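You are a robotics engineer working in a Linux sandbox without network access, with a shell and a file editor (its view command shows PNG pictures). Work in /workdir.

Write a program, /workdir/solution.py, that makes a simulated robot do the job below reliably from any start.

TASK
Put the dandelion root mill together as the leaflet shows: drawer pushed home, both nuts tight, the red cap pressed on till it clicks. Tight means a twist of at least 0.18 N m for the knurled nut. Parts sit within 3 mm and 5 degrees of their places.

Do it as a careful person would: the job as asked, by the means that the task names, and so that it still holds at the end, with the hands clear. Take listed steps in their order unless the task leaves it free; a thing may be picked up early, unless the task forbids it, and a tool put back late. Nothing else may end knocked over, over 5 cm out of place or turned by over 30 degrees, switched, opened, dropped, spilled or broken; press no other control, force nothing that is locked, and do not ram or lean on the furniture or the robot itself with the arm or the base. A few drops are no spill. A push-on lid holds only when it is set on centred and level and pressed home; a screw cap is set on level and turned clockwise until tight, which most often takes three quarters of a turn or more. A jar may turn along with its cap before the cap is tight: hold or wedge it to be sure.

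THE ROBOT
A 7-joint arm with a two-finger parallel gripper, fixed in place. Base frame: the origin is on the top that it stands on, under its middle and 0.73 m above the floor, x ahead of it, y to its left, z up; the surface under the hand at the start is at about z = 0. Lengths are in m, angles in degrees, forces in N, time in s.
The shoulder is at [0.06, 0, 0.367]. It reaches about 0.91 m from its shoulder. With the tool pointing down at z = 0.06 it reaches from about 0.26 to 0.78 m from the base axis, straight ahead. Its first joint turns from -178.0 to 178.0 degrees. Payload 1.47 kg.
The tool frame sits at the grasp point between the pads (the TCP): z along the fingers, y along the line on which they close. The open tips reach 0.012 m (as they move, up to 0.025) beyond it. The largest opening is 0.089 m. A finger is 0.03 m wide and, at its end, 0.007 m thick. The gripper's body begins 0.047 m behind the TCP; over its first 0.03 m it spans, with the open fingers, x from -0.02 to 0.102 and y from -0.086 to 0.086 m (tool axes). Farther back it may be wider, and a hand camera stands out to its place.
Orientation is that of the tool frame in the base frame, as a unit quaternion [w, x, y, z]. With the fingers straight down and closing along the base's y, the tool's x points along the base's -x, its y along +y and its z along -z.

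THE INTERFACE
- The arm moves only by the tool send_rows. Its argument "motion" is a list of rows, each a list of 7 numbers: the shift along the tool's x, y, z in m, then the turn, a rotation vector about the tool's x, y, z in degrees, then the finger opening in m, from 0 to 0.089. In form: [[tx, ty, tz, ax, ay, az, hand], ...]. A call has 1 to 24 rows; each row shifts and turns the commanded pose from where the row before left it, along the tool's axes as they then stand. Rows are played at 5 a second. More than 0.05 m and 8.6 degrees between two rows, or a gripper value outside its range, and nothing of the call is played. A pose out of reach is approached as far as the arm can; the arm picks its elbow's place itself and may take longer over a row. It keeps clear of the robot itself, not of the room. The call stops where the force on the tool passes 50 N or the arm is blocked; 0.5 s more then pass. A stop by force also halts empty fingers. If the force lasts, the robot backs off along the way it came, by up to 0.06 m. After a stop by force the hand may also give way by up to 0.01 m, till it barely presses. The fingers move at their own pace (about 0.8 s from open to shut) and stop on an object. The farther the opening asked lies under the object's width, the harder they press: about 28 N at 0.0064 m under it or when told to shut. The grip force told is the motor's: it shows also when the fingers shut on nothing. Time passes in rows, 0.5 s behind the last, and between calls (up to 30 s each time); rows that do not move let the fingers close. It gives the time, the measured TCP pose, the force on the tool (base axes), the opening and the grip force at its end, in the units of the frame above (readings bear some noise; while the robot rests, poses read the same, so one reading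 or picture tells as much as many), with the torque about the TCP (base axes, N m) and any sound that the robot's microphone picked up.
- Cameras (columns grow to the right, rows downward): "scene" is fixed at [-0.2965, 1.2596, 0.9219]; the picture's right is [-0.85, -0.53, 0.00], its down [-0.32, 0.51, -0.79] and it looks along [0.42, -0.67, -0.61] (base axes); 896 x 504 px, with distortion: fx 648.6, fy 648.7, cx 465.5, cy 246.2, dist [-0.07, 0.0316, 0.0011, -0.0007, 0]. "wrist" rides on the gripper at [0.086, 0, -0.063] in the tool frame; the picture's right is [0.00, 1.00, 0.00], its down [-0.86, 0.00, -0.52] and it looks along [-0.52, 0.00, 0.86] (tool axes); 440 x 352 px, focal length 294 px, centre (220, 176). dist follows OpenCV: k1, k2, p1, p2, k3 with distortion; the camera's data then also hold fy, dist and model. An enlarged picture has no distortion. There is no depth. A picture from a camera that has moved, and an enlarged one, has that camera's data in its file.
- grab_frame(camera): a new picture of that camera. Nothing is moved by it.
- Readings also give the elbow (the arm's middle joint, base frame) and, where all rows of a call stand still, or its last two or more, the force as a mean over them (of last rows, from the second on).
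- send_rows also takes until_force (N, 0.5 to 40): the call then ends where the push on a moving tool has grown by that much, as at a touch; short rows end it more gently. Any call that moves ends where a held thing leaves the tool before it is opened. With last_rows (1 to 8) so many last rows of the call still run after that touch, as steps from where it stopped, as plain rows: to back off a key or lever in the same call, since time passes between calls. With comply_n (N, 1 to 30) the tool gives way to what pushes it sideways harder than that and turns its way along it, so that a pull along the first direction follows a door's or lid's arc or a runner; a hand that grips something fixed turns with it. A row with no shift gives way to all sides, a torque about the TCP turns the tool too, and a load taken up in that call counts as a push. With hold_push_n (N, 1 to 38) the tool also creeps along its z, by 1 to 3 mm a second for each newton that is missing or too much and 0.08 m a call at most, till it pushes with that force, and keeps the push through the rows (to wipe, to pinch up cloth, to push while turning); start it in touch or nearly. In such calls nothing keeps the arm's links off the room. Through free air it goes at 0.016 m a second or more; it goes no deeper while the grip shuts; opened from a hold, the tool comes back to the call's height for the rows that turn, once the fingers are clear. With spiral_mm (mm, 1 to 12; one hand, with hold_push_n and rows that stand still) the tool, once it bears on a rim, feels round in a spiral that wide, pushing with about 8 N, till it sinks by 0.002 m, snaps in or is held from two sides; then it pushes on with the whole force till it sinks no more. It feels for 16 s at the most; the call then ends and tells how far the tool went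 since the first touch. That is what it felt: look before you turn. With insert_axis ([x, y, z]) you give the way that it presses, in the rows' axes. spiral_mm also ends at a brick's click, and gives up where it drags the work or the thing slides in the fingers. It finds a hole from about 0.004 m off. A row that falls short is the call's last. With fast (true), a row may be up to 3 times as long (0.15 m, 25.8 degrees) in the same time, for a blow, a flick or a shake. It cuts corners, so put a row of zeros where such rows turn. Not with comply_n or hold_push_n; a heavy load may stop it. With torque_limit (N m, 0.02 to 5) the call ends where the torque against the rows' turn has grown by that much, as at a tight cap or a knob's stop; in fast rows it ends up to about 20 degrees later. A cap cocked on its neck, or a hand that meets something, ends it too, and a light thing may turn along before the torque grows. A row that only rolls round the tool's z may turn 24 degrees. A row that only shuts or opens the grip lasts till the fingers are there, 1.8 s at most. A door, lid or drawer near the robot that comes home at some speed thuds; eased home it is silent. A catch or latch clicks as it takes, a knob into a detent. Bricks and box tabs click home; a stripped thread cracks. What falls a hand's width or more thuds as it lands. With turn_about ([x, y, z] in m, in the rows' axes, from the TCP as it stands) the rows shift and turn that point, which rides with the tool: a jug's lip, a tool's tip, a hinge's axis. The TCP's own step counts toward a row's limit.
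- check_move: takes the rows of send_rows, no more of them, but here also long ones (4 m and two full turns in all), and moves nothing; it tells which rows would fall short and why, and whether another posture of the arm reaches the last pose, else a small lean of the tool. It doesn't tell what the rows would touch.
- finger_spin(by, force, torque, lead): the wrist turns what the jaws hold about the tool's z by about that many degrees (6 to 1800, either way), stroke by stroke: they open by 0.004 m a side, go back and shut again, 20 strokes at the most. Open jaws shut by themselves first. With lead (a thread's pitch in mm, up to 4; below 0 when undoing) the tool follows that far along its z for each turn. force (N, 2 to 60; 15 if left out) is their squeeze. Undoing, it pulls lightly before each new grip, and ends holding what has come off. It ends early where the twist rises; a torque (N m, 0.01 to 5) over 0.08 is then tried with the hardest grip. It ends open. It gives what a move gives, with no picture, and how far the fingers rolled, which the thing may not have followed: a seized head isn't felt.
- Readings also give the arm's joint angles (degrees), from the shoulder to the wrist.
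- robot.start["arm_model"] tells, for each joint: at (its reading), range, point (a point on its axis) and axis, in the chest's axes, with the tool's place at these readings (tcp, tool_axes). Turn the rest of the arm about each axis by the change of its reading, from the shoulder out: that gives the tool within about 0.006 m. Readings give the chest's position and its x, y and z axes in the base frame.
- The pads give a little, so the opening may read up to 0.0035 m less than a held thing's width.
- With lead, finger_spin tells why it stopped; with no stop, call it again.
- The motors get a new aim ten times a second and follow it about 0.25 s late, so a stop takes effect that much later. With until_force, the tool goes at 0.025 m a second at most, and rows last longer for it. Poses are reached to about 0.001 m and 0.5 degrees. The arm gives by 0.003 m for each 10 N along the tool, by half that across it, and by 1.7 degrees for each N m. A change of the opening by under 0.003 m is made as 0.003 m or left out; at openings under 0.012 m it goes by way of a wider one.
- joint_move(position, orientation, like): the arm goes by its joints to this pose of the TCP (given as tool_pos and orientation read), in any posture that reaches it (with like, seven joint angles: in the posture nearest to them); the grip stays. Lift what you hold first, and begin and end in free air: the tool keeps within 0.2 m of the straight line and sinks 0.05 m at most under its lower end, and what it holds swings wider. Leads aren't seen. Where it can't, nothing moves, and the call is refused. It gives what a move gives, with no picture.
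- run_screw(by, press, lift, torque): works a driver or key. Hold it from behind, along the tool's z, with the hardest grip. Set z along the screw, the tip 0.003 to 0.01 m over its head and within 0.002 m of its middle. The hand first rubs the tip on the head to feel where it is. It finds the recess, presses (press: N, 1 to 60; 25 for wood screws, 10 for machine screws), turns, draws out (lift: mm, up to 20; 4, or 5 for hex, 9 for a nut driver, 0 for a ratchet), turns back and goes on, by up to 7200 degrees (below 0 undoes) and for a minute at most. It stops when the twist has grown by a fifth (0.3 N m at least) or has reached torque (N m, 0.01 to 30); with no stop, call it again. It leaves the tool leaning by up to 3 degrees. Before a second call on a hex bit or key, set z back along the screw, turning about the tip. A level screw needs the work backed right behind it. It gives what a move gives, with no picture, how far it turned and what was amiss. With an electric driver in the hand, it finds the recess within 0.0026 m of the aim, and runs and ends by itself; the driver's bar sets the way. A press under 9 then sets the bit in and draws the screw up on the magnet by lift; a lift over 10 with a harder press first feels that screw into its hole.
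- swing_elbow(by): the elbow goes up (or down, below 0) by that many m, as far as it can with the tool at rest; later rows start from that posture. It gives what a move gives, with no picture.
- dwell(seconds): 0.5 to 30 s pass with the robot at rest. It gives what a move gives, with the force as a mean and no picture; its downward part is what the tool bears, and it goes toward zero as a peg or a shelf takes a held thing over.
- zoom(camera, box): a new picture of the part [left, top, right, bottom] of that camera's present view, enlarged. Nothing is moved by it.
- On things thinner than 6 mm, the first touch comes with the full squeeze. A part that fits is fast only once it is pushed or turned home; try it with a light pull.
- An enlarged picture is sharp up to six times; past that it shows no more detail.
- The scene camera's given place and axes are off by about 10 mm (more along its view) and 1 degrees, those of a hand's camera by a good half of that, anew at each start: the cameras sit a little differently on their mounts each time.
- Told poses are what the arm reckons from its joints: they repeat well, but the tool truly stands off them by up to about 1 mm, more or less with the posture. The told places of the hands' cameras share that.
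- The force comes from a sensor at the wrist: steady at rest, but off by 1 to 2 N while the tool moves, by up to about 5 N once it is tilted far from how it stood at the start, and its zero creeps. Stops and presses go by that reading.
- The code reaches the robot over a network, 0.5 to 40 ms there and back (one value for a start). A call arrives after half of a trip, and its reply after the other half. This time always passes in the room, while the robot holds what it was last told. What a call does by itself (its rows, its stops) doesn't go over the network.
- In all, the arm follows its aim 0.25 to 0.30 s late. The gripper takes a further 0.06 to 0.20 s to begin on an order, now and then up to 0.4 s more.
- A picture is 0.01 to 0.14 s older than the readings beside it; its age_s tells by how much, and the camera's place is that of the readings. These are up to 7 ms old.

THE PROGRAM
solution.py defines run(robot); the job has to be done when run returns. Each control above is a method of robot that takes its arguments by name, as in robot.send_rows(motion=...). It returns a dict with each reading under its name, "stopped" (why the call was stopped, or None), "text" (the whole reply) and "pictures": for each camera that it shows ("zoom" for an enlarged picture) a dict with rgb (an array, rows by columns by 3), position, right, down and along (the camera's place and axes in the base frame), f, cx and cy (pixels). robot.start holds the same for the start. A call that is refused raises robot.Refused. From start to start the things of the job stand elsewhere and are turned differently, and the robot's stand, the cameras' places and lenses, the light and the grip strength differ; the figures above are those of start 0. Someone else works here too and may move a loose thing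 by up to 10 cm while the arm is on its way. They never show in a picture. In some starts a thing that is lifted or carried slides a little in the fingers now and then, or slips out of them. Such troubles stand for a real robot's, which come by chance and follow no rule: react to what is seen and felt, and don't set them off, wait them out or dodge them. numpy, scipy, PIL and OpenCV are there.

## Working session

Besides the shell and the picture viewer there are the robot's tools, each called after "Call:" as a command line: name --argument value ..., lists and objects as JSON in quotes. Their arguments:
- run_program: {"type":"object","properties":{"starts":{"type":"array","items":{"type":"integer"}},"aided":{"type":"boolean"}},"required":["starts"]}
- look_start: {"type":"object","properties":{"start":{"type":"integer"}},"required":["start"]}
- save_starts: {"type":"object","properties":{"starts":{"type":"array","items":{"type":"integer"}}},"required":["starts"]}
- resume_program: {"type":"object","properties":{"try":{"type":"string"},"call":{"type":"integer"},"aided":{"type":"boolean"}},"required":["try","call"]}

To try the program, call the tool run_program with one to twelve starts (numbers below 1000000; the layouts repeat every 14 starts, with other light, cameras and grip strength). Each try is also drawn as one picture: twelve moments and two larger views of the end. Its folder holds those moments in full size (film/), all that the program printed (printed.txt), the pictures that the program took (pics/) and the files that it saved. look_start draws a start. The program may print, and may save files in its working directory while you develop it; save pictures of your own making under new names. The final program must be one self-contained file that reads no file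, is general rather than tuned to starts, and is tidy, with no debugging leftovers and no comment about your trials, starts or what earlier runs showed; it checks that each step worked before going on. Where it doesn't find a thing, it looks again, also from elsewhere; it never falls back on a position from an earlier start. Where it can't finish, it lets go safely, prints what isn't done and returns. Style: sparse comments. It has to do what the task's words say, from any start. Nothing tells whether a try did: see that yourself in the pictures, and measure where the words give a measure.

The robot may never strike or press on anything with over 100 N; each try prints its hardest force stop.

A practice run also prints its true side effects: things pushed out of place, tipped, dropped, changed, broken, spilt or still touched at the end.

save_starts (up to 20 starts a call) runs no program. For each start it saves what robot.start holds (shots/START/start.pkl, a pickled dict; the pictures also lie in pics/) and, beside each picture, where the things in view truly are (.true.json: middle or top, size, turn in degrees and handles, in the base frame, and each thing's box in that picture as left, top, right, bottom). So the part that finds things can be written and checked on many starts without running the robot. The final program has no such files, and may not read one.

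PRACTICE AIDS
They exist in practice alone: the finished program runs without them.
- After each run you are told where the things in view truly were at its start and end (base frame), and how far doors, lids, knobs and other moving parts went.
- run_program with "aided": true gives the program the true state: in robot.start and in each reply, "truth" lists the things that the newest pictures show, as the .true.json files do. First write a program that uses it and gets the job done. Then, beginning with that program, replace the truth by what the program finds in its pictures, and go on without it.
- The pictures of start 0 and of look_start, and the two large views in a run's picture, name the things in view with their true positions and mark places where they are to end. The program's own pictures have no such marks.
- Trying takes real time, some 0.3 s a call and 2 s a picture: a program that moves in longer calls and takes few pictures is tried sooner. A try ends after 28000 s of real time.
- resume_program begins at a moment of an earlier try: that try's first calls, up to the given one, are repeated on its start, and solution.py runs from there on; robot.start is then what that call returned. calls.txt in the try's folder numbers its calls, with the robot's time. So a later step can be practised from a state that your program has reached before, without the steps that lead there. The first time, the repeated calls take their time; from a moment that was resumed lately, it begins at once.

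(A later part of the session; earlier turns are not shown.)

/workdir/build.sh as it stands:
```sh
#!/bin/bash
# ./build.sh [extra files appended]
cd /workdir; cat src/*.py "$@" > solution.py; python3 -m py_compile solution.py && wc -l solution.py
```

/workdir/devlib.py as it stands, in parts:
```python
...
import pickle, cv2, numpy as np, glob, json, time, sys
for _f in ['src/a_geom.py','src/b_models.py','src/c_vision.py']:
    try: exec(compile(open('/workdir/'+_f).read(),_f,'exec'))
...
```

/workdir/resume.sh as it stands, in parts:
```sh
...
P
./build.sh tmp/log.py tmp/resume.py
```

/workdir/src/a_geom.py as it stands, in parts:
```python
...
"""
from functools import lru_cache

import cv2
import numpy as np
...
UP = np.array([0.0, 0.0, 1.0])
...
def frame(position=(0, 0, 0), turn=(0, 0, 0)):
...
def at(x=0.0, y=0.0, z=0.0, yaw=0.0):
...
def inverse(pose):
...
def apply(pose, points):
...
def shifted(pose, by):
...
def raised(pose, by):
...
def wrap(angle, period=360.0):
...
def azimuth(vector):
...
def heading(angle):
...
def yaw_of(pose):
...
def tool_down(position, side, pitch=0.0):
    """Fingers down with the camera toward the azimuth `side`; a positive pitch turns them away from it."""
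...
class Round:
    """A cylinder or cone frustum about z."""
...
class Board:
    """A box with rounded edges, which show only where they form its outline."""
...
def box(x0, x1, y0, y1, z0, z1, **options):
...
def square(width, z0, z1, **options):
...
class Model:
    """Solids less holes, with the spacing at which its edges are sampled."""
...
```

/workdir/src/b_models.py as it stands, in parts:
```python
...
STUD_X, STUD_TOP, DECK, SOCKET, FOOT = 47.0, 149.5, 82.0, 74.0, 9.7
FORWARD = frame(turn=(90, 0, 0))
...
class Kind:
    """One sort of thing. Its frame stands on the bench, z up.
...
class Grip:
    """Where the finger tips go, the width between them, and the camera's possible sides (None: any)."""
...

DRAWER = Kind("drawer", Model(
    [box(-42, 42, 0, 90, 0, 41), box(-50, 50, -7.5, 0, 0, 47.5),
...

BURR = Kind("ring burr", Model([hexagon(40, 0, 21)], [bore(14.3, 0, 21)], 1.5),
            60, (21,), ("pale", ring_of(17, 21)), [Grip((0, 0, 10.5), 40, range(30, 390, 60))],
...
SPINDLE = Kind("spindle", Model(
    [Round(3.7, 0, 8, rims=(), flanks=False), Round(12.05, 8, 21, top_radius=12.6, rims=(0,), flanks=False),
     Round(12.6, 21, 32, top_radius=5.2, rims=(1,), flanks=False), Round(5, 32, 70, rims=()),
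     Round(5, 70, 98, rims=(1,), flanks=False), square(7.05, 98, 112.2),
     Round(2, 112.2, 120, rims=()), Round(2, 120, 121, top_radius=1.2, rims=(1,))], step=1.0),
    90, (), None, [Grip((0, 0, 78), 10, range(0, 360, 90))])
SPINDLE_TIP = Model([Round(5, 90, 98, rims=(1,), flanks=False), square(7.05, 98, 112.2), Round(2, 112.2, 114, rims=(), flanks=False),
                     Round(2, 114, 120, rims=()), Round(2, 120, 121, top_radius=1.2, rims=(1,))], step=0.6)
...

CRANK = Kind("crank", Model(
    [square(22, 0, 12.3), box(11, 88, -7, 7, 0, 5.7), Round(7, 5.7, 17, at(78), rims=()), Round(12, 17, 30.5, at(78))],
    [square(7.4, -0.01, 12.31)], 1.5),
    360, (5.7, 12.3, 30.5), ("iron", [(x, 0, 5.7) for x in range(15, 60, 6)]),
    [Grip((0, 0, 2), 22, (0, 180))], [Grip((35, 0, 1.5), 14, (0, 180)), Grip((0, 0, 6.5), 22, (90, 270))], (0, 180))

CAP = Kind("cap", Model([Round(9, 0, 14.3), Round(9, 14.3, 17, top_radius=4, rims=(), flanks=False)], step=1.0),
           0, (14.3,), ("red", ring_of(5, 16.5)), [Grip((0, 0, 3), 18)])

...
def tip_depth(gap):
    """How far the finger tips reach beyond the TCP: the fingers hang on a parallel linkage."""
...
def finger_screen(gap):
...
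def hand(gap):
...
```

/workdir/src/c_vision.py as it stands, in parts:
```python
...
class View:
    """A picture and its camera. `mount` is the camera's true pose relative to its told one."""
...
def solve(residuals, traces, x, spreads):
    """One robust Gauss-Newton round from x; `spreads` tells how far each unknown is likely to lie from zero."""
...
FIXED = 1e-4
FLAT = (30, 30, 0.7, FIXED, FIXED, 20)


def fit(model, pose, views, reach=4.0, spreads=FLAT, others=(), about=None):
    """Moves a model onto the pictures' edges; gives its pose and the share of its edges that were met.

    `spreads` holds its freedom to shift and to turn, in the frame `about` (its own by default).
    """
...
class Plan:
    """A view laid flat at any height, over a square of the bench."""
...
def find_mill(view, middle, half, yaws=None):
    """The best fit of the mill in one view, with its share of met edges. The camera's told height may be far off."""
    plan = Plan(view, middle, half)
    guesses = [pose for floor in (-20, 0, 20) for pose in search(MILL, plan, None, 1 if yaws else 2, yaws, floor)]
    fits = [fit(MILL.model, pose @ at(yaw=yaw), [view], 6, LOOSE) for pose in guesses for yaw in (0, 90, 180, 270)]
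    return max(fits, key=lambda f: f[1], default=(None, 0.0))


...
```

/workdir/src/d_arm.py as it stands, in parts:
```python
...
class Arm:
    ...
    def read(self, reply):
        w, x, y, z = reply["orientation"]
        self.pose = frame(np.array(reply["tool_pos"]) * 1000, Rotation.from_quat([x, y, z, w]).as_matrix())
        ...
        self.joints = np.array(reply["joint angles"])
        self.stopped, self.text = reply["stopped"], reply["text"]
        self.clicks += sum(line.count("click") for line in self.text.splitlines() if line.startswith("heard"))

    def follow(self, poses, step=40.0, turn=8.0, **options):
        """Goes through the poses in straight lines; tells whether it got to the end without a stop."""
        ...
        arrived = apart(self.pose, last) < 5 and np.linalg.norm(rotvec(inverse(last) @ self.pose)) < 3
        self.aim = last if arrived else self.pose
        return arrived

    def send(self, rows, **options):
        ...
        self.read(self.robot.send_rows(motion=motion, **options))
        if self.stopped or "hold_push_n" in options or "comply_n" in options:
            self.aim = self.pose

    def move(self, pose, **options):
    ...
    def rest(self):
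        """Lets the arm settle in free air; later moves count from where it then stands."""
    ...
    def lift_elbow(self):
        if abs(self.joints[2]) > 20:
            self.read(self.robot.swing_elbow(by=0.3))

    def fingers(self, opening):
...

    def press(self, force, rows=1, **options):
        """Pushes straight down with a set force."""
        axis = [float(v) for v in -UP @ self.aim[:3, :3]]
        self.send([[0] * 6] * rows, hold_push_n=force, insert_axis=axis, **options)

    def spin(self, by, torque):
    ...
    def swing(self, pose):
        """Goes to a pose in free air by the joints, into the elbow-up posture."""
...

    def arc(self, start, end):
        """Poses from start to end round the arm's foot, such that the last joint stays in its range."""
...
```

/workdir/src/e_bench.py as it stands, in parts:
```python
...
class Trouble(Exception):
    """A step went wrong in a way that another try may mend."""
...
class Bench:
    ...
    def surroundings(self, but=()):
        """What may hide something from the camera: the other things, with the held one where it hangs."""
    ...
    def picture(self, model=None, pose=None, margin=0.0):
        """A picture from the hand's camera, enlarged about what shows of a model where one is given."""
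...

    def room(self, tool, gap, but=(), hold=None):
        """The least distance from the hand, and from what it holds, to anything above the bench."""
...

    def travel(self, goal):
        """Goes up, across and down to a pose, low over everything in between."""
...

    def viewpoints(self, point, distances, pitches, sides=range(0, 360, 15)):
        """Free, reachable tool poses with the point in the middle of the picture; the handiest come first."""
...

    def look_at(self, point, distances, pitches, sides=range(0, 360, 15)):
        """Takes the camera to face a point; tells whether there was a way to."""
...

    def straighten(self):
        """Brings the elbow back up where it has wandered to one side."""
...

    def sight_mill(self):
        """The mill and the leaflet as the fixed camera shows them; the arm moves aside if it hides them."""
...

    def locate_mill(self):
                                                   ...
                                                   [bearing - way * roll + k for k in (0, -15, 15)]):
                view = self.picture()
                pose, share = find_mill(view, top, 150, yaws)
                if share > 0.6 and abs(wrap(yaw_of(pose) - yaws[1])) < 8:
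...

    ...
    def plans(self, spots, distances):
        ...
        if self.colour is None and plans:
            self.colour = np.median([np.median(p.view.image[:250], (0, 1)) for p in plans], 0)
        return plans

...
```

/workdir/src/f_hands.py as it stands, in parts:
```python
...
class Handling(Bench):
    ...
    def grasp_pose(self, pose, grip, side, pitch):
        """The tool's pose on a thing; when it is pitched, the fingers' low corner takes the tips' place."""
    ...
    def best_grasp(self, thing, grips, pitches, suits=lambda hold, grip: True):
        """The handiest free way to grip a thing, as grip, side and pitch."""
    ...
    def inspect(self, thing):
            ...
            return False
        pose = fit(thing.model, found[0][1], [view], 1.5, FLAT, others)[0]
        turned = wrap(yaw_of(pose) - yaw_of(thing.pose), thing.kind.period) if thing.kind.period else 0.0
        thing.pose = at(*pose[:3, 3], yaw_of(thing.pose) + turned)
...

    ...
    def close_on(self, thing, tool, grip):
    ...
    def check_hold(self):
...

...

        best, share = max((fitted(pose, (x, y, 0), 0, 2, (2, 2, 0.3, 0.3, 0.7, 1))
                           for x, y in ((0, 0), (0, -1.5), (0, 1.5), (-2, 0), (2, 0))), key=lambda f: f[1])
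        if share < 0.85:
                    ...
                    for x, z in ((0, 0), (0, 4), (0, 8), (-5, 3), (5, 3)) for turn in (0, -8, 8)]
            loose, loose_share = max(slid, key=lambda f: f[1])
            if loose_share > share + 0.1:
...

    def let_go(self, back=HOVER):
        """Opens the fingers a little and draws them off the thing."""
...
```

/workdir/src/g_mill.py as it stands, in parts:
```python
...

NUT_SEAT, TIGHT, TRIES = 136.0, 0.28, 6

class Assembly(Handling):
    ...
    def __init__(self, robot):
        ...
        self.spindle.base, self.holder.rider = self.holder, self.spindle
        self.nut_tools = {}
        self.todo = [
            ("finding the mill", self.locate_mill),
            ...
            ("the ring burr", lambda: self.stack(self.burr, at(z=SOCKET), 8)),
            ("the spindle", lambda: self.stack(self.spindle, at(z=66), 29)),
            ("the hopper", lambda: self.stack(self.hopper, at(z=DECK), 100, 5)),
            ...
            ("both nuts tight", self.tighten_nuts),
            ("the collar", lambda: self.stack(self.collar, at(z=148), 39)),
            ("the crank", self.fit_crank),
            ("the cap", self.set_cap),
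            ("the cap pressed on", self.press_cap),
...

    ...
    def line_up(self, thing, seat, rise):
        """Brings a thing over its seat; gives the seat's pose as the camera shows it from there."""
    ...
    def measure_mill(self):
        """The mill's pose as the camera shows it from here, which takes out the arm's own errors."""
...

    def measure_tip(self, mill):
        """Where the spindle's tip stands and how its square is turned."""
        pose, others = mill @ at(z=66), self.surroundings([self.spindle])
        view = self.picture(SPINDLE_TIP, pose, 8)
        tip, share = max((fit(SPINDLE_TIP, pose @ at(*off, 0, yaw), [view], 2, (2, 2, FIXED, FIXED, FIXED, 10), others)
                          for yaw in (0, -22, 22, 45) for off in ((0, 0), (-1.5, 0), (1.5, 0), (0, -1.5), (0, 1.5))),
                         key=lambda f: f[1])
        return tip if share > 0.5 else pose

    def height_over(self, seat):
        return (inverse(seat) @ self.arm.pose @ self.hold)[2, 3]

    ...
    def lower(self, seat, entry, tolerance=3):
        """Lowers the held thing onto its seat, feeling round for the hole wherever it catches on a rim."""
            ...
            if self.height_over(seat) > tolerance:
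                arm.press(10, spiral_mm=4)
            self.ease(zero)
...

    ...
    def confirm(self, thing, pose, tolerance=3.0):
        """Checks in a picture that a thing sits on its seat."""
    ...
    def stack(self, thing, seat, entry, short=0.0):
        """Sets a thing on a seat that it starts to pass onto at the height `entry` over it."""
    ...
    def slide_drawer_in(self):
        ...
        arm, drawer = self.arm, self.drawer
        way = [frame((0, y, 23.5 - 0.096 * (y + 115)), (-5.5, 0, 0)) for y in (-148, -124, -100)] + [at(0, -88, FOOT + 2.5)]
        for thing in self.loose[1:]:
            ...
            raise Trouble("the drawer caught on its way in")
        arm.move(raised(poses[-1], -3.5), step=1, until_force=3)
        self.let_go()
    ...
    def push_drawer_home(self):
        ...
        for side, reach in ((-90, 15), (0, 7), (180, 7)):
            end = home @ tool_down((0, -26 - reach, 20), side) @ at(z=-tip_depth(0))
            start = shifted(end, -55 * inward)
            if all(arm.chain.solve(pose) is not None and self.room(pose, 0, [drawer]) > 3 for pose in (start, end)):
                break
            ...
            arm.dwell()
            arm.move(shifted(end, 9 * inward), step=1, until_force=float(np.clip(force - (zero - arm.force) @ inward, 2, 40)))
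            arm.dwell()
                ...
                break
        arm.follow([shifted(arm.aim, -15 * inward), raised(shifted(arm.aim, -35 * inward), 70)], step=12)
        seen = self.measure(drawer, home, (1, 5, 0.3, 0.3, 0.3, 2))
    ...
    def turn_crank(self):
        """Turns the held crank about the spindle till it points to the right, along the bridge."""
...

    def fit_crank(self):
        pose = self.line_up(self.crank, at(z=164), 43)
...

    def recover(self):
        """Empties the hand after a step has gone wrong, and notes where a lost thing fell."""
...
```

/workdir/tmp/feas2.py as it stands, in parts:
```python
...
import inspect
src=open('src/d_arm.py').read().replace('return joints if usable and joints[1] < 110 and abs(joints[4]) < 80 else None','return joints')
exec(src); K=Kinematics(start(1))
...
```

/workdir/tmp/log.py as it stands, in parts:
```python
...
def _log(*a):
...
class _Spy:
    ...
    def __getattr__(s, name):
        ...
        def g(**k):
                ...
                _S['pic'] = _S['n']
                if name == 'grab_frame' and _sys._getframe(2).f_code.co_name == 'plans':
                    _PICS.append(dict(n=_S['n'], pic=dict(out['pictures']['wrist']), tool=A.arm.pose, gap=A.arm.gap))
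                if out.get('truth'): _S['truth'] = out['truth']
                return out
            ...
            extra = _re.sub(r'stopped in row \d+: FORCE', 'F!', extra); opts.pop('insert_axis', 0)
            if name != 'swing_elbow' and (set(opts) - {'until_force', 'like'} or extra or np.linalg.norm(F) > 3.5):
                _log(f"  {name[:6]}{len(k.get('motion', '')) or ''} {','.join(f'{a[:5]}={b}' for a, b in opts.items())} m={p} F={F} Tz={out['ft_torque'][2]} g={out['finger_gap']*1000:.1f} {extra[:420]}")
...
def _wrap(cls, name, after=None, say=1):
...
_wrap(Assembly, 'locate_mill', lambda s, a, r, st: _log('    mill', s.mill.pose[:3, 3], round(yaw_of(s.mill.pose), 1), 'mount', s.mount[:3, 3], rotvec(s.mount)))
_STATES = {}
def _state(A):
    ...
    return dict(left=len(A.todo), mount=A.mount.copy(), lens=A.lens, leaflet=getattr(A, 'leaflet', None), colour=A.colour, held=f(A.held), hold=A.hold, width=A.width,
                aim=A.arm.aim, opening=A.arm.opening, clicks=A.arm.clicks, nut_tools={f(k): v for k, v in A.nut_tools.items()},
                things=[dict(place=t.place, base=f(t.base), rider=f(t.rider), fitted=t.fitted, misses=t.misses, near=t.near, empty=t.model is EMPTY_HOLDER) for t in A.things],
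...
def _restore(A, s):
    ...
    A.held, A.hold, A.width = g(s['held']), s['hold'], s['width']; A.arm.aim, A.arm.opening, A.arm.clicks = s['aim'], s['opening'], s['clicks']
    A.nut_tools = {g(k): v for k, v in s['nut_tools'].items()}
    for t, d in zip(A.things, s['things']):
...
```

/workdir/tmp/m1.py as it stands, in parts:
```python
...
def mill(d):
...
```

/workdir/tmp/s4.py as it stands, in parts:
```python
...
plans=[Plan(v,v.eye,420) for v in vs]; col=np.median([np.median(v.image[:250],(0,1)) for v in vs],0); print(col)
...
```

View /workdir/tmp/m.png

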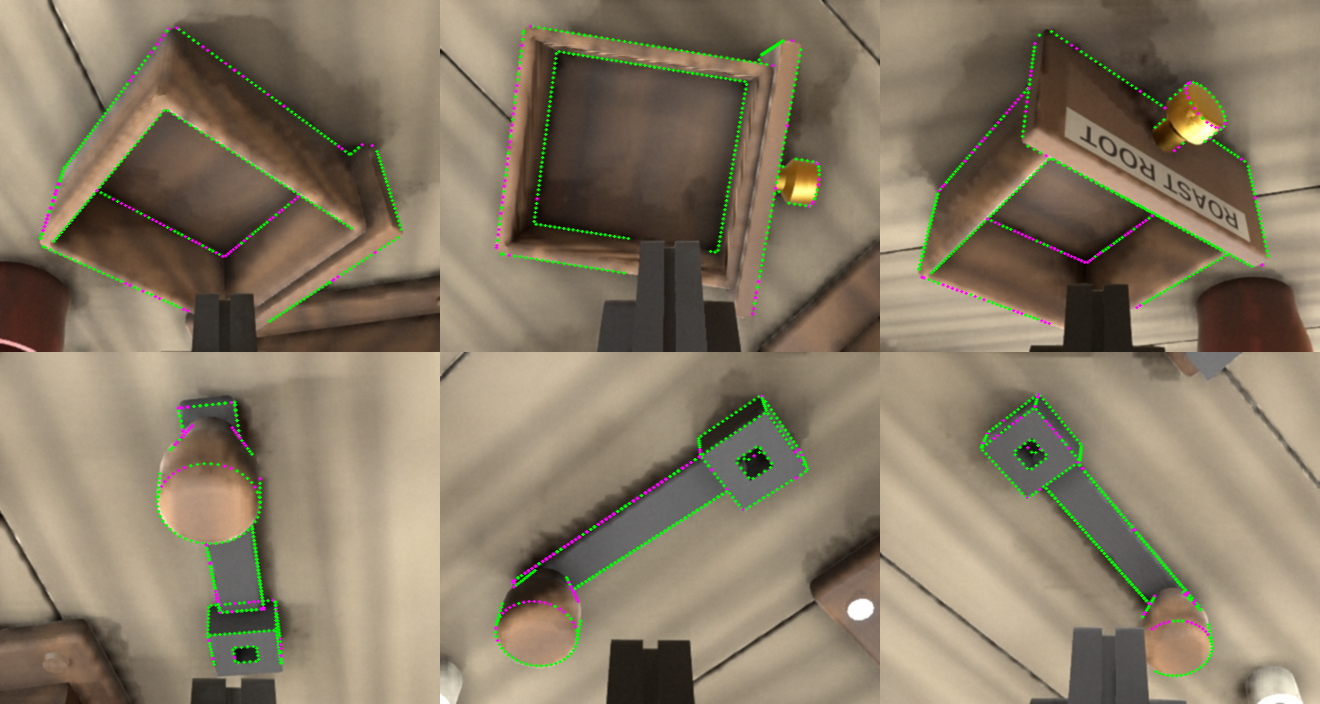

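```bash
cd /workdir && python3 - <<'E'
s=open('src/b_models.py').read()
a=s.index('DRAWER = Kind'); b=s.index('BURR = Kind')
s=s[:a]+'''KNOB = at(z=20) @ FORWARD
DRAWER = Kind("drawer", Model(
    [Board(k * 37.35, k * 41.6, 0, 89.8, 0, 44, 1.9) for k in (-1, 1)] + [Board(-41.6, 41.6, *y, 0, 44, 1.9) for y in ((-3, 4.3), (85.4, 89.8))]
    + [box(-38, 38, 3, 86, 0, 6, rims=()), Board(-50.2, 50.2, -7, 0, 0, 48.4, 1.4), Round(5.1, 7, 15.5, KNOB, ()),
       Round(5.1, 15.5, 18, KNOB, (), 9, False), Round(9, 18, 27.1, KNOB, (1,))],
    [box(-37.35, 37.35, 4.3, 85.4, 6, 20, rims=(0,))]),
    360, (44, 48.4), ("brown", [(x, y, 44) for x in (-25, 0, 25) for y in (20, 45, 70)]),
    [Grip((x, -1.4, 33), 11.3, (0, 180)) for x in (20, -20)],
    [Grip((0, 87.6, 23), 4.5, (0, 180))] + [Grip((x, y, 23), 4.5, (90, 270)) for x in (-39.5, 39.5) for y in (45, 25, 65)],
    (0, 90, 180, 270))

'''+s[b:]
a=s.index('CRANK = Kind'); b=s.index('CAP = Kind')
s=s[:a]+'''CRANK = Kind("crank", Model(
    [square(21.7, 0, 12.8), box(10.85, 87.2, -7, 7, 0, 3.8), Round(6, 3.8, 20.5, at(77.8), (), 12.1),
     Round(12.1, 20.5, 31.2, at(77.8), (1,), 11.9), Round(11.9, 31.2, 34, at(77.8), (), 6, False)],
    [square(7.6, -0.01, 12.81)], 1.5),
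    360, (3.8, 12.8, 31.2), ("iron", [(x, 0, 3.8) for x in range(15, 60, 6)]),
    [Grip((0, 0, 2), 22, (0, 180))], [Grip((35, 0, 1), 14, (0, 180)), Grip((0, 0, 5.5), 22, (90, 270))], (0, 180))

'''+s[b:]
open('src/b_models.py','w').write(s)

s=open('src/d_arm.py').read()
s=s.replace('''        self.clicks += sum(line.count("click") for line in self.text.splitlines() if line.startswith("heard"))
''','''        self.clicks += any(line.startswith("heard") and ("click" in line or "snap" in line) for line in self.text.splitlines())
''')
s=s.replace('''        self.aim = last if arrived else self.pose
''','''        self.aim = self.pose if not arrived and "out of reach" in self.text else last
''')
s=s.replace('''    def press(self, force, rows=1, **options):
        """Pushes straight down with a set force."""
        axis = [float(v) for v in -UP @ self.aim[:3, :3]]
        self.send([[0] * 6] * rows, hold_push_n=force, insert_axis=axis, **options)
''','''    def feel_round(self):
        """Pushes straight down in a small spiral till what it holds sinks in."""
        self.send([[0] * 6], hold_push_n=9, spiral_mm=4, insert_axis=[float(v) for v in -UP @ self.aim[:3, :3]])
''')
s=s.replace('''if self.stopped or "hold_push_n" in options or "comply_n" in options:''','''if self.stopped or "hold_push_n" in options:''')
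s=s.replace('''        if abs(self.joints[2]) > 20:
''','''        if abs(self.joints[2]) > 20 and self.joints[1] > 10:
''')
s=s.replace('''    def arc(self, start, end):''','''    def drawn_in(self, pose):
        """A pose high up and within easy reach, at the same bearing, with the fingers down."""
        out, roll = pose[:3, 3] - self.chain.hub, np.clip(self.chain.roll(pose), -120, 120)
        place = self.chain.hub + heading(azimuth(out)) * np.clip(np.hypot(*out[:2]), 380, 480) + UP * 340
        return tool_down(place, azimuth(out) - roll)

    def arc(self, start, end):''')
open('src/d_arm.py','w').write(s)

s=open('src/e_bench.py').read()
a=s.index('    def travel'); b=s.index('    def viewpoints')
s=s[:a]+'''    def route(self, stops):
        """A path through the stops, lifted over everything in between, and whether it is free and within reach."""
        arm, gap = self.arm, round(max(self.arm.gap, self.arm.opening))
        hold = None if self.held is None else (self.held, self.hold)
        lowest = hand(gap).cloud if hold is None else np.vstack([hand(gap).cloud, apply(self.hold, self.held.model.cloud)])
        tall = [t.pose[:2, 3] for t in self.things if t.kind is SPINDLE and t.pose is not None and not t.fitted and t is not self.held]
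        path, lifts = stops[:1] + [pose for ends in zip(stops, stops[1:]) for pose in arm.arc(*ends)], []
        for pose in path:
            floor = 150 if hold is None or any(np.linalg.norm(pose[:2, 3] - p) < 190 for p in tall) else 60
            lift = max(0.0, floor - apply(pose, lowest)[:, 2].min())
            while lift < 330 and self.room(raised(pose, lift), gap, hold=hold) < 14:
                lift += 15
            lifts.append(lift)
        heights = [pose[2, 3] + lift for pose, lift in zip(path, lifts)]
        path = [raised(pose, max(heights[max(0, k - 1):k + 2]) - pose[2, 3]) for k, pose in enumerate(path)]
        return path + stops[-1:], max(lifts) < 330 and all(arm.chain.solve(pose) is not None for pose in path[1:])

    def go(self, goal):
        arm = self.arm
        inner = [arm.drawn_in(arm.aim), arm.drawn_in(goal)]
        for by_way_of in ([], inner[1:], inner[:1], inner):
            path, free = self.route([arm.aim, *by_way_of, goal])
            if free:
                break
        if not arm.follow(path):
            raise Trouble(f"the arm didn't get where it was sent ({arm.stopped or 'out of reach'})")

    def straighten(self, limit=25):
        """Brings the elbow back up where it has wandered to one side."""
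        arm = self.arm
        if abs(arm.joints[2]) > limit:
            high = arm.drawn_in(arm.aim)
            arm.follow(self.route([arm.aim, frame(high[:3, 3], arm.aim[:3, :3])])[0] if arm.aim[2, 3] < 300 else [])
            arm.swing(high)

    def travel(self, goal):
        """Goes up, across and down to a pose, and comes to rest there."""
        self.straighten(60)
        self.go(goal)
        self.arm.lift_elbow()
        self.arm.rest()

'''+s[b:]
a=s.index('    def straighten(self):'); b=s.index('    def sight_mill')
s=s[:a]+s[b:]
s=s.replace('''    def room(self''','''    def mosaic(self):
        """The hand camera's whole view at twice the size, joined from four enlarged pictures."""
        w, h = (float(v) for v in self.sensor.size / 2)
        tiles = [[self.robot.zoom(camera="wrist", box=[x, y, x + w, y + h])["pictures"]["zoom"] for x in (0, w)] for y in (0, h)]
        whole = dict(tiles[0][0], rgb=np.vstack([np.hstack([tile["rgb"] for tile in row]) for row in tiles]))
        return View(whole, self.mount, [(finger_screen(round(self.arm.gap)), self.arm.pose)])

    def room(self''')
s=s.replace('''                view = self.picture()
                plans.append(Plan(view, view.eye, 420))''','''                view = self.mosaic()
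                plans.append(Plan(view, view.eye, 420))''')
s=s.replace("p.view.image[:250]","p.view.image[:450]")
open('src/e_bench.py','w').write(s)

s=open('src/f_hands.py').read()
s=s.replace('''        pose = fit(thing.model, found[0][1], [view], 1.5, FLAT, others)[0]
''','''        pose = max((fit(thing.model, found[0][1] @ at(*off), [view], 1.5, FLAT, others) for off in crosswise(4)), key=SHARE)[0]
''')
s=s.replace('''                           for x, y in ((0, 0), (0, -1.5), (0, 1.5), (-2, 0), (2, 0))), key=lambda f: f[1])''','''                           for x, y in crosswise(1.8) + [(-4, 0), (4, 0)]), key=SHARE)''')
s=s.replace("max(slid, key=lambda f: f[1])","max(slid, key=SHARE)")
open('src/f_hands.py','w').write(s)

s=open('src/c_vision.py').read()
s=s.replace('''FLAT = (30, 30, 0.7, FIXED, FIXED, 20)
''','''FLAT = (30, 30, 0.7, FIXED, FIXED, 20)
SHARE = itemgetter(1)


def crosswise(step):
    return [(0, 0), (-step, 0), (step, 0), (0, -step), (0, step)]
''')
s=s.replace("max(fits, key=lambda f: f[1], default","max(fits, key=SHARE, default")
open('src/c_vision.py','w').write(s)
s=open('src/a_geom.py').read()
s=s.replace("from functools import lru_cache\n","from functools import lru_cache\nfrom operator import itemgetter\n")
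open('src/a_geom.py','w').write(s)

s=open('src/g_mill.py').read()
s=s.replace("key=lambda f: f[1]","key=SHARE")
s=s.replace('''        self.nut_tools = {}
''','''        self.nut_tools, self.tip = {}, at(z=SPINDLE_SEAT)
''')
s=s.replace("NUT_SEAT, TIGHT, TRIES = 136.0, 0.28, 6","SPINDLE_SEAT, NUT_SEAT, TIGHT, TRIES = 66.0, 136.0, 0.28, 6")
s=s.replace("self.stack(self.spindle, at(z=66), 29)","self.stack(self.spindle, at(z=SPINDLE_SEAT), 29)")
s=s.replace('''("the collar", lambda: self.stack(self.collar, at(z=148), 39)),''','''("the collar", self.fit_collar),''')
s=s.replace('''("the cap", self.set_cap),''','''("the cap", lambda: self.stack(self.cap, at(z=179.5), 7.5)),''')
a=s.index('    def measure_tip'); b=s.index('    def height_over')
s=s[:a]+'''    def measure_tip(self, mill):
        """Where the spindle's tip stands and how its square is turned; where it is hidden, as it was last seen."""
        pose, others = mill @ self.tip, self.surroundings([self.spindle])
        view = self.picture(SPINDLE_TIP, pose, 8)
        tip, share = max((fit(SPINDLE_TIP, pose @ at(*off, 0, yaw), [view], 2, (2, 2, FIXED, FIXED, FIXED, 10), others)
                          for yaw in (0, -22, 22, 45) for off in crosswise(1.5)), key=SHARE)
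        if share > 0.6:
            self.tip = inverse(mill) @ tip
        return mill @ self.tip

'''+s[b:]
s=s.replace("arm.press(10, spiral_mm=4)","arm.feel_round()")
s=s.replace('''        way = [frame((0, y, 23.5 - 0.096 * (y + 115)), (-5.5, 0, 0)) for y in (-148, -124, -100)] + [at(0, -88, FOOT + 2.5)]''',
'''        way = [frame((0, y, 15.2 - 0.123 * (y + 52)), (-7, 0, 0)) for y in (-152, -130, -111)] + [at(0, -88, FOOT + 3)]''')
s=s.replace("arm.move(raised(poses[-1], -3.5), step=1, until_force=3)","arm.move(raised(poses[-1], -4), step=1, until_force=3)")
s=s.replace("tool_down((0, -26 - reach, 20), side)","tool_down((0, -27 - reach, 15), side)")
s=s.replace("self.room(pose, 0, [drawer]) > 3 for pose in (start, end)","self.room(pose, 0, [drawer]) > 3 for pose in (start, end)")
s=s.replace("arm.move(shifted(end, 9 * inward), step=1,","arm.move(shifted(end, force / 2 * inward), step=1,")
s=s.replace('''        arm.follow([shifted(arm.aim, -15 * inward), raised(shifted(arm.aim, -35 * inward), 70)], step=12)''','''        arm.follow([shifted(end, -15 * inward), raised(shifted(end, -35 * inward), 70)], step=12)''')
a=s.index('    def fit_crank'); b=s.index('    def recover')
s=s[:a]+'''    def fit_collar(self):
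        self.stack(self.collar, at(z=148), 39)
        self.measure_tip(self.measure_mill())

    def fit_crank(self):
        pose = self.line_up(self.crank, at(z=164), 43)
        self.lower(pose, 23)
        self.turn_crank()
        self.let_go()
        self.tip = at(*self.tip[:3, 3])
        self.confirm(self.crank, at(*pose[:3, 3], yaw_of(self.mill.pose)))

    def press_cap(self):
        """Presses the cap with the shut finger tips, ever harder and always straight down, till it clicks."""
        arm = self.arm
        tool = tool_down(apply(self.cap.pose, (0, 0, CAP.height)), azimuth(arm.aim[:3, 0])) @ at(z=-tip_depth(0))
        if arm.clicks == self.clicks_before_cap:
            arm.fingers(0)
            self.travel(raised(tool, 15))
            zero = arm.force
            arm.move(raised(tool, -3), step=2, until_force=3)
            for _ in range(12):
                push = arm.force - zero
                if arm.clicks > self.clicks_before_cap or push[2] > 41:
                    break
                arm.move(shifted(arm.aim, 0.15 * push * (1, 1, 0) - 2.5 * UP))
            arm.follow([tool, raised(tool, 50)], step=10)
        if arm.clicks == self.clicks_before_cap:
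            raise Trouble("the cap didn't click")

    def aim_crank(self):
        """Checks that the crank still points along the bridge, and turns it back where it doesn't."""
        crank = self.crank
        for _ in range(3):
            self.look_at(crank.middle, (230, 280), (-15, 0))
            view, others = self.picture(crank.model, crank.pose, 25), self.surroundings([crank])
            seen, share = max((fit(crank.model, crank.pose @ at(yaw=yaw), [view], 3, (1, 1, 1, 0.5, 2, 10), others)
                               for yaw in range(-42, 43, 6)), key=SHARE)
            if share < 0.5:
                raise Trouble("the crank couldn't be made out")
            crank.pose = at(*crank.pose[:3, 3], yaw_of(seen))
            if abs(wrap(yaw_of(seen) - yaw_of(self.mill.pose))) < 2:
                return
            option = self.best_grasp(crank, CRANK.grips, (0,))
            if option is not None:
                self.travel(self.grasp_pose(crank.pose, *option) @ at(z=-45))
                self.close_on(crank, self.grasp_pose(crank.pose, *option), option[0])
                self.turn_crank()
                self.let_go()
        raise Trouble("the crank doesn't stay in line")

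'''+s[b:]
s=s.replace('''        self.tip = at(*self.tip[:3, 3])
''','''        self.tip, self.clicks_before_cap = at(*self.tip[:3, 3]), self.arm.clicks
''')
s=s.replace('''        self.nut_tools, self.tip = {}, at(z=SPINDLE_SEAT)
''','''        self.nut_tools, self.tip, self.clicks_before_cap = {}, at(z=SPINDLE_SEAT), 0
''')
open('src/g_mill.py','w').write(s)

s=open('tmp/log.py').read()
s=s.replace("""                if name == 'grab_frame' and _sys._getframe(2).f_code.co_name == 'plans':
                    _PICS.append(dict(n=_S['n'], pic=dict(out['pictures']['wrist']), tool=A.arm.pose, gap=A.arm.gap))
""","")
s=s.replace("_STATES = {}","""_wrap(Assembly, 'mosaic', lambda s, a, r, st: _PICS.append(dict(n=_S['n'], pic=dict(r.picture), tool=s.arm.pose, gap=s.arm.gap)), 0)
_STATES = {}""")
s=s.replace("clicks=A.arm.clicks,","clicks=A.arm.clicks, tip=A.tip, cbc=A.clicks_before_cap,").replace("    A.nut_tools = {","    A.tip, A.clicks_before_cap = s['tip'], s['cbc']\n    A.nut_tools = {")
s=s.replace("""            if name != 'swing_elbow' and (set(opts)""","""            if abs(out['joint angles'][2]) > 45 and name != 'dwell': _log('  elbow', name, np.array(out['joint angles']))
            opts = {a: round(b, 1) if isinstance(b, float) and b > 1 else b for a, b in opts.items() if a not in ('lead', 'force', 'torque')}
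            extra = extra.replace('stopped: the twist at the wrist rose to the torque asked for', 'TIGHT').replace('stopped in row 1: it sank and bears again, or is held from two sides; the commanded pose is now the measured one', 'SANK').replace('the tool went since the first touch', 'went')
            if name != 'swing_elbow' and (set(opts)""")
open('tmp/log.py','w').write(s)
E
./build.sh tmp/log.py && cat > tmp/d9.py <<'E'
from devlib import *
from tmp.d5 import get
m=DRAWER.model
for r,v in [get(*a) for a in (('012_start15',46),('012_start15',54),('012_start15',74),('012_start15',84),('011',41),('011',50),('012_start15',64))]:
    sp=FLAT if r['who']=='inspect' else (3,3,.5,.5,.5,1)
    res=sorted((fit(m,r['before']@at(x,0),[v],2,sp) for x in (-6,-3,0,3,6)),key=lambda f:-f[1])
    print(r['n'],[((inverse(r['before'])@p)[:3,3].round(1).tolist(),round(s,2)) for p,s in res[:4]])
print([(z,len(p)) for z,p,t in DRAWER.outline],[(z,len(p)) for z,p,t in CRANK.outline], DRAWER.height, CRANK.height, CAP.height)
E
./py tmp/d9.py; ./py tmp/s4.py 012_start14
```

```text
1726 solution.py
46 [([3.2, -0.3, -1.2], 0.72), ([0.9, -0.3, -0.6], 0.59), ([-4.7, -0.4, -0.6], 0.55), ([6.9, -0.3, -0.6], 0.54)]
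54 [([4.0, 0.4, -1.4], 0.76), ([5.7, 0.6, 0.0], 0.57), ([-0.2, 0.6, 0.2], 0.51), ([-1.8, 0.6, 0.0], 0.46)]
74 [([-0.2, -0.2, -1.8], 0.79), ([0.2, -0.3, -0.8], 0.76), ([2.6, -0.3, -0.7], 0.67), ([4.8, -0.3, -0.5], 0.6)]
84 [([1.6, 0.1, -1.5], 0.83), ([1.6, 0.1, -1.5], 0.78), ([3.7, -0.2, -0.8], 0.52), ([-2.5, -0.2, -0.8], 0.46)]
41 [([0.2, -0.3, -0.5], 0.66), ([2.8, -0.3, -0.4], 0.61), ([4.5, -0.3, -0.2], 0.6), ([-1.9, -0.3, -0.3], 0.5)]
50 [([2.3, -1.2, -0.6], 0.79), ([2.2, -1.1, -0.7], 0.79), ([4.6, -1.3, -0.7], 0.54), ([-3.2, -1.4, -0.2], 0.51)]
64 [([-5.7, -0.7, -0.6], 0.59), ([-3.6, -0.5, -0.0], 0.57), ([6.3, -0.8, -0.2], 0.57), ([-0.2, -0.5, -0.2], 0.54)]
[(44, 309), (48.4, 106)] [(3.8, 83), (12.8, 72), (31.2, 49)] 48.4 31.2 14.3
[163.45 154.09 130.26]
drawer [(0.64, 2), (0.55, 91), (0.5, 92), (0.5, 88), (0.47, 68)] [array([-193.72, -190.68]), array([-194.96, -190.32])]
spindle holder [(0.54, 1), (0.54, 0)] []
hopper [(0.59, 1)] []
bridge [(0.62, 0)] []
crank [(0.46, 2), (0.45, 2), (0.36, 75), (0.35, 72), (0.23, 573)] [array([  73.56, -207.02])]
ring burr [(0.56, 0)] []
nut [(0.84, 1), (0.81, 1), (0.42, 836), (0.33, 591), (0.32, 833)] [array([-518.33, -125.59])]
collar [(0.71, 0)] []
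cap [(0.82, 2), (0.49, 979), (0.33, 943), (0.32, 206), (0.26, 613)] [array([ 647.05, -292.78]), array([ 619.66, -258.75])]
```

```bash
cd /workdir && sed -i 's/apply(self.cap.pose, (0, 0, CAP.height))/apply(self.cap.pose, (0, 0, 17))/' src/g_mill.py && ./build.sh tmp/log.py
```

```text
1726 solution.py
```

Call:
run_program --starts '[14,16,18,19]'

```text
start 14: the program ran to its end; ended at 1670 s after 900 calls; force stops 0; side effects: none; picture: runs/014_start14/film.png
truly, at the start (base frame, m): grounds drawer middle [0.231, 0.592, 0.024], turned 56.0 degrees; ring burr middle [0.293, 0.183, 0.011], turned 175.0 degrees; burr spindle middle [0.494, 0.381, 0.073], turned -105.0 degrees; mill hopper middle [0.486, 0.571, 0.023], turned -77.0 degrees; bearing bridge middle [0.397, 0.141, 0.01], turned -107.0 degrees; spacer collar middle [0.268, 0.701, 0.008], turned -103.0 degrees; mill crank middle [0.192, 0.334, 0.017], turned 146.0 degrees; knurled nut middle [0.203, 0.099, 0.008], turned -96.0 degrees; knurled nut middle [0.289, 0.113, 0.008], turned 96.0 degrees; spindle cap middle [0.357, 0.721, 0.009], turned 24.0 degrees; mill leaflet middle [0.55, 0.075, 0.133], turned -89.0 degrees; spindle holder middle [0.494, 0.381, 0.01], turned -105.0 degrees
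truly, at the end (base frame, m): grounds drawer middle [0.353, 0.429, 0.034], turned -90.0 degrees; ring burr middle [0.372, 0.43, 0.085], turned -90.0 degrees; burr spindle middle [0.372, 0.43, 0.127], turned -90.0 degrees; mill hopper middle [0.374, 0.43, 0.105], turned -75.0 degrees; bearing bridge middle [0.372, 0.431, 0.138], turned -90.0 degrees; spacer collar middle [0.372, 0.43, 0.156], turned -64.0 degrees; mill crank middle [0.371, 0.39, 0.179], turned -90.0 degrees; knurled nut middle [0.372, 0.383, 0.144], turned -81.0 degrees; knurled nut middle [0.372, 0.477, 0.144], turned 138.0 degrees; spindle cap middle [0.357, 0.721, 0.009], turned 24.0 degrees; mill leaflet middle [0.55, 0.075, 0.133], turned -89.0 degrees
the ring burr: the ring burr wasn't gripped
the right nut: the nut slipped out of the fingers
the crank: the crank isn't on its seat
the crank: the crank wasn't found
the crank: the crank wasn't found
the crank: the crank wasn't found
the crank: the crank wasn't found
the crank: the crank wasn't found
Not done: the crank; the cap; the cap pressed on; the crank in line with the bridge

start 16: the program ran to its end; ended at 950 s after 350 calls; force stops 0; side effects: none; picture: runs/014_start16/film.png
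truly, at the start (base frame, m): grounds drawer middle [0.312, 0.133, 0.024], turned 157.0 degrees; ring burr middle [0.772, 0.16, 0.011], turned -78.0 degrees; burr spindle middle [0.538, 0.352, 0.073], turned 7.0 degrees; mill hopper middle [0.16, 0.406, 0.023], turned 25.0 degrees; bearing bridge middle [0.531, 0.239, 0.01], turned 28.0 degrees; spacer collar middle [0.008, 0.283, 0.008], turned -77.0 degrees; mill crank middle [0.654, 0.368, 0.017], turned 119.0 degrees; knurled nut middle [0.692, 0.239, 0.008], turned -32.0 degrees; knurled nut middle [0.466, 0.101, 0.008], turned -10.0 degrees; spindle cap middle [0.088, 0.31, 0.009], turned 91.0 degrees; spindle holder middle [0.538, 0.352, 0.01], turned 7.0 degrees
truly, at the end (base frame, m): grounds drawer middle [0.37, 0.353, 0.034], turned 0.0 degrees; ring burr middle [0.37, 0.371, 0.085], turned -60.0 degrees; burr spindle middle [0.371, 0.372, 0.127], turned 91.0 degrees; mill hopper middle [0.369, 0.372, 0.105], turned -13.0 degrees; bearing bridge middle [0.371, 0.372, 0.138], turned 0.0 degrees; spacer collar middle [0.372, 0.372, 0.156], turned -131.0 degrees; mill crank middle [0.412, 0.372, 0.179], turned 1.0 degrees; knurled nut middle [0.323, 0.372, 0.143], turned -7.0 degrees; knurled nut middle [0.417, 0.372, 0.143], turned -25.0 degrees; spindle cap middle [0.372, 0.372, 0.188], turned 102.0 degrees; spindle holder middle [0.538, 0.351, 0.01], turned 7.0 degrees; mill leaflet middle [0.686, 0.56, 0.133], turned 1.0 degrees
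the spindle: the arm didn't get where it was sent (out of reach)
The mill is put together.

start 18: the program ran to its end; ended at 985 s after 384 calls; force stops 0; side effects: none; picture: runs/014_start18/film.png
truly, at the start (base frame, m): grounds drawer middle [0.354, 0.533, 0.024], turned 5.0 degrees; ring burr middle [0.637, 0.113, 0.011], turned 99.0 degrees; burr spindle middle [0.551, 0.416, 0.073], turned -5.0 degrees; mill hopper middle [0.225, 0.424, 0.023], turned 166.0 degrees; bearing bridge middle [0.54, 0.207, 0.01], turned -153.0 degrees; spacer collar middle [0.296, 0.159, 0.008], turned -76.0 degrees; mill crank middle [0.657, 0.357, 0.017], turned -55.0 degrees; knurled nut middle [0.444, 0.233, 0.008], turned 124.0 degrees; knurled nut middle [0.763, 0.243, 0.008], turned -100.0 degrees; spindle cap middle [0.422, 0.188, 0.009], turned -32.0 degrees; flower sign middle [-0.025, 0.415, 0.038], turned 0.0 degrees; lettuce sign middle [-0.025, 0.359, 0.038], turned 0.0 degrees
truly, at the end (base frame, m): grounds drawer middle [0.42, 0.353, 0.034], turned 0.0 degrees; ring burr middle [0.42, 0.372, 0.085], turned 120.0 degrees; burr spindle middle [0.421, 0.372, 0.127], turned 90.0 degrees; mill hopper middle [0.42, 0.373, 0.105], turned 148.0 degrees; bearing bridge middle [0.42, 0.372, 0.138], turned 180.0 degrees; spacer collar middle [0.421, 0.372, 0.156], turned -60.0 degrees; mill crank middle [0.462, 0.373, 0.178], turned 0.0 degrees; knurled nut middle [0.373, 0.372, 0.144], turned 110.0 degrees; knurled nut middle [0.467, 0.372, 0.144], turned -44.0 degrees; spindle cap middle [0.422, 0.373, 0.188], turned -19.0 degrees; spindle holder middle [0.55, 0.416, 0.01], turned -5.0 degrees; mill leaflet middle [0.707,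 0.579, 0.133], turned 5.0 degrees
the ring burr: the arm didn't get where it was sent (stopped in row 4: the held thing left the tool; the commanded pose is now the measured one)
the left nut: the arm didn't get where it was sent (stopped in row 4: the held thing left the tool; the commanded pose is now the measured one)
the crank: the arm didn't get where it was sent (out of reach)
The mill is put together.

start 19: the program ran to its end; ended at 1377 s after 839 calls; force stops 0; side effects: none; picture: runs/014_start19/film.png
truly, at the start (base frame, m): grounds drawer middle [0.344, -0.14, 0.024], turned -20.0 degrees; ring burr middle [0.707, -0.331, 0.011], turned 6.0 degrees; burr spindle middle [0.73, -0.197, 0.073], turned -53.0 degrees; mill hopper middle [0.487, 0.059, 0.023], turned 35.0 degrees; bearing bridge middle [0.608, -0.325, 0.01], turned 33.0 degrees; spacer collar middle [0.336, 0.081, 0.008], turned 151.0 degrees; mill crank middle [0.534, -0.216, 0.017], turned -58.0 degrees; knurled nut middle [0.459, -0.091, 0.008], turned 116.0 degrees; knurled nut middle [0.488, -0.257, 0.008], turned 131.0 degrees; spindle cap middle [0.552, 0.156, 0.009], turned 58.0 degrees
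truly, at the end (base frame, m): grounds drawer middle [0.582, -0.083, 0.034], turned -45.0 degrees; burr spindle middle [0.596, -0.07, 0.127], turned -45.0 degrees; mill hopper middle [0.596, -0.07, 0.105], turned 10.0 degrees; bearing bridge middle [0.596, -0.07, 0.138], turned -45.0 degrees; spacer collar middle [0.597, -0.07, 0.156], turned 116.0 degrees; mill crank middle [0.625, -0.099, 0.178], turned -45.0 degrees; knurled nut middle [0.629, -0.102, 0.144], turned -132.0 degrees; knurled nut middle [0.562, -0.036, 0.144], turned 168.0 degrees; spindle cap middle [0.552, 0.156, 0.009], turned 58.0 degrees; spindle holder middle [0.728, -0.195, 0.01], turned -54.0 degrees
the spindle: the spindle didn't go down on its seat
the crank: the crank isn't on its seat
the crank: the crank wasn't found
the crank: the crank wasn't found
the crank: the crank wasn't found
the crank: the crank wasn't found
the crank: the crank wasn't found
Not done: the crank; the cap; the cap pressed on; the crank in line with the bridge
```

```bash
cd /workdir && cat > brief.sh <<'E'
#!/bin/bash
# ./brief.sh run : the log without its routine lines
grep -vE "inspect True pic [0-9]+ share (0\.[7-9]|1\.)|  grip |lowered|F!$|nut pic [0-9]+ share (0\.[7-9]|1\.)|seen pic [0-9]+ share (0\.[7-9]|1\.)|tip pic [0-9]+ share (0\.[7-9]|1\.)|mill pic [0-9]+ share (0\.[6-9]|1\.)|hold True pic [0-9]+ share (0\.[7-9]|1\.)[0-9]+ \[[^]]*\] turn \[-?0(\.[0-9])? -?0(\.[0-9])? -?0(\.[0-9])?\]|fingers rolled: [0-9.]+ \| strokes: [0-9]+$" /workdir/runs/$1*/log.txt | cut -c1-${2:-210}
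E
chmod +x brief.sh; ./brief.sh 014_start14 | head -75
```

```text
0 == finding the mill (t=0 real=0)
22 mill [371.7 430.1 -0.7] -89.9 mount [-0.2 0.3 -3.5] [0.1 -0.3 -0.3]
22 == finding the parts (t=52 real=76)
22 find
53 found
53 == the drawer in its slot (t=74 real=153)
57 inspect True pic 57 share 0.30 [2.1 0.1 1.5] [0 0 -0.1]
61 grip [-19.5 -1.4 57.2] gap 11.2 q [-12.4 5.7]
63 elbow send_rows [115.1 17.2 -50.2 130.2 28.7 45.2 134.1]
67 hold True pic 67 share 0.77 [-19.3 0.4 61.5] turn [-0.4 4.1 -0.3] gap 10.8 q [-35.3 130.8]
74 == the drawer pushed home (t=144 real=212)
82 send_r14 until=14.7 m=[-1.5 -92. 48.5] F=[1.7 -12.6 3.8] Tz=-0.03 g=0.0 
83 dwell m=[-1.5 -92. 48.5] F=[1.9 -12.6 3.9] Tz=-0.04 g=0.0 
85 == the ring burr (t=168 real=235)
90 inspect True pic 90 share 0.22 [-1.5 0.8 -0.2] [0 0 0.2]
96 TROUBLE the ring burr wasn't gripped
96 recover
97 == the ring burr (t=188 real=248)
101 inspect False pic 101 nofit [0 0 0] [0 0 0]
101 find
108 found ('ring burr', '[226.1 -8.8 0.9] yaw 144.8 lean 0.0')
116 grip [-0.5 0 34.6] gap 40.0 q [-4.5 58.4]
129 == the spindle (t=228 real=289)
133 inspect True pic 133 share 0.35 [-1.2 0.7 -0.7] [0 0 -0.1]
137 grip [0.5 0 103.4] gap 9.9 q [1.1 -32.9]
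151 == the hopper (t=260 real=320)
155 inspect True pic 155 share 0.38 [-0.8 -0.1 0.3] [0 0 0]
159 grip [-0.3 0 56.] gap 59.6 q [1.1 -5.2]
174 == the bridge (t=305 real=367)
178 inspect True pic 178 share 0.25 [-1.4 0.9 -0.3] [0 0 0.1]
182 grip [-1. 0 26.1] gap 22.0 q [-2.1 -58.3]
196 == the left nut (t=343 real=418)
204 grip [-1.1 0 30.3] gap 25.2 q [5.2 -4.]
216 == the left nut run down (t=412 real=485)
224 == the right nut (t=512 real=580)
224 shift nut
233 grip [5. 0 29.1] gap 25.2 q [-15.1 -25.7]
234 put_aside
237 TROUBLE the nut slipped out of the fingers
237 recover
238 == the right nut (t=538 real=601)
238 find
245 found ('nut', '[258.9 -73. 0.9] yaw 84.1 lean 0.0')
253 grip [-0.3 0 30.1] gap 25.6 q [1.8 -15.4]
263 send_r1 hold_=9,spira=4 m=[48.2 -0.1 172.1] F=[-0.2 0.3 0.3] Tz=0.0 g=25.2 went: [-0.0011, -0.0007, -0.0077] | SANK
267 == both nuts tight (t=610 real=669)
270 finger by=900.0 m=[47. 0.7 162.9] F=[0.1 0.2 -0.3] Tz=0.0 g=38.4 fingers rolled: 223.0 | strokes: 4 | TIGHT
278 elbow finger_spin [14.8 43.6 50.2 100.4 -38.4 55.8 -99.]
278 finger by=900.0 m=[-46.5 2. 165.4] F=[-0.2 -0.2 -0.3] Tz=0.0 g=38.4 fingers rolled: 239.0 | strokes: 8 | TIGHT
281 elbow send_rows [14.8 43.6 50.2 100.4 -38.4 55.8 -99.]
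287 finger by=900.0 m=[49.1 -2.3 162.] F=[-0.5 -0.2 0.1] Tz=0.0 g=37.9 fingers rolled: 125.0 | strokes: 5 | TIGHT
290 == the collar (t=976 real=1095)
290 shift collar
295 inspect True pic 295 share 0.26 [-0.6 -0.2 0] [0 0 0]
299 grip [-5.2 0 31.7] gap 20.0 q [14.8 4.5]
300 put_aside
312 inspect True pic 312 share 0.30 [0 0 0.1] [0 0 0]
316 grip [-0.8 0 29.] gap 20.0 q [-0.3 -0.2]
333 == the crank (t=1038 real=1144)
337 inspect True pic 337 share 0.26 [0.1 1.2 -0.1] [0 0 -1.3]
341 grip [-0.4 0 26.2] gap 22.0 q [0.2 -84.8]
349 tip pic 349 share 0.00 [0.2 -0.6 66.] yaw 0.3 lean 0.0
354 send_r1 hold_=9,spira=4 m=[-1.2 -0.6 190.7] F=[-0.1 -0.8 0.4] Tz=0.01 g=22.0 went: [-0.0017, 0.0024, 0.0001] | SANK
356 send_r1 torqu=0.6 m=[-1.4 -0.5 190.7] F=[0.2 -0.6 0.1] Tz=0.0 g=22.0 
359 seen pic 359 share 0.65 [1.5 -1.8 166.8] yaw 0.5 lean 0.6
359 TROUBLE the crank isn't on its seat
359 recover
360 == the crank (t=1088 real=1216)
360 find
464 found ('crank', None)
464 TROUBLE the crank wasn't found
464 recover
465 == the crank (t=1200 real=1342)
465 find
572 found ('crank', None)
```

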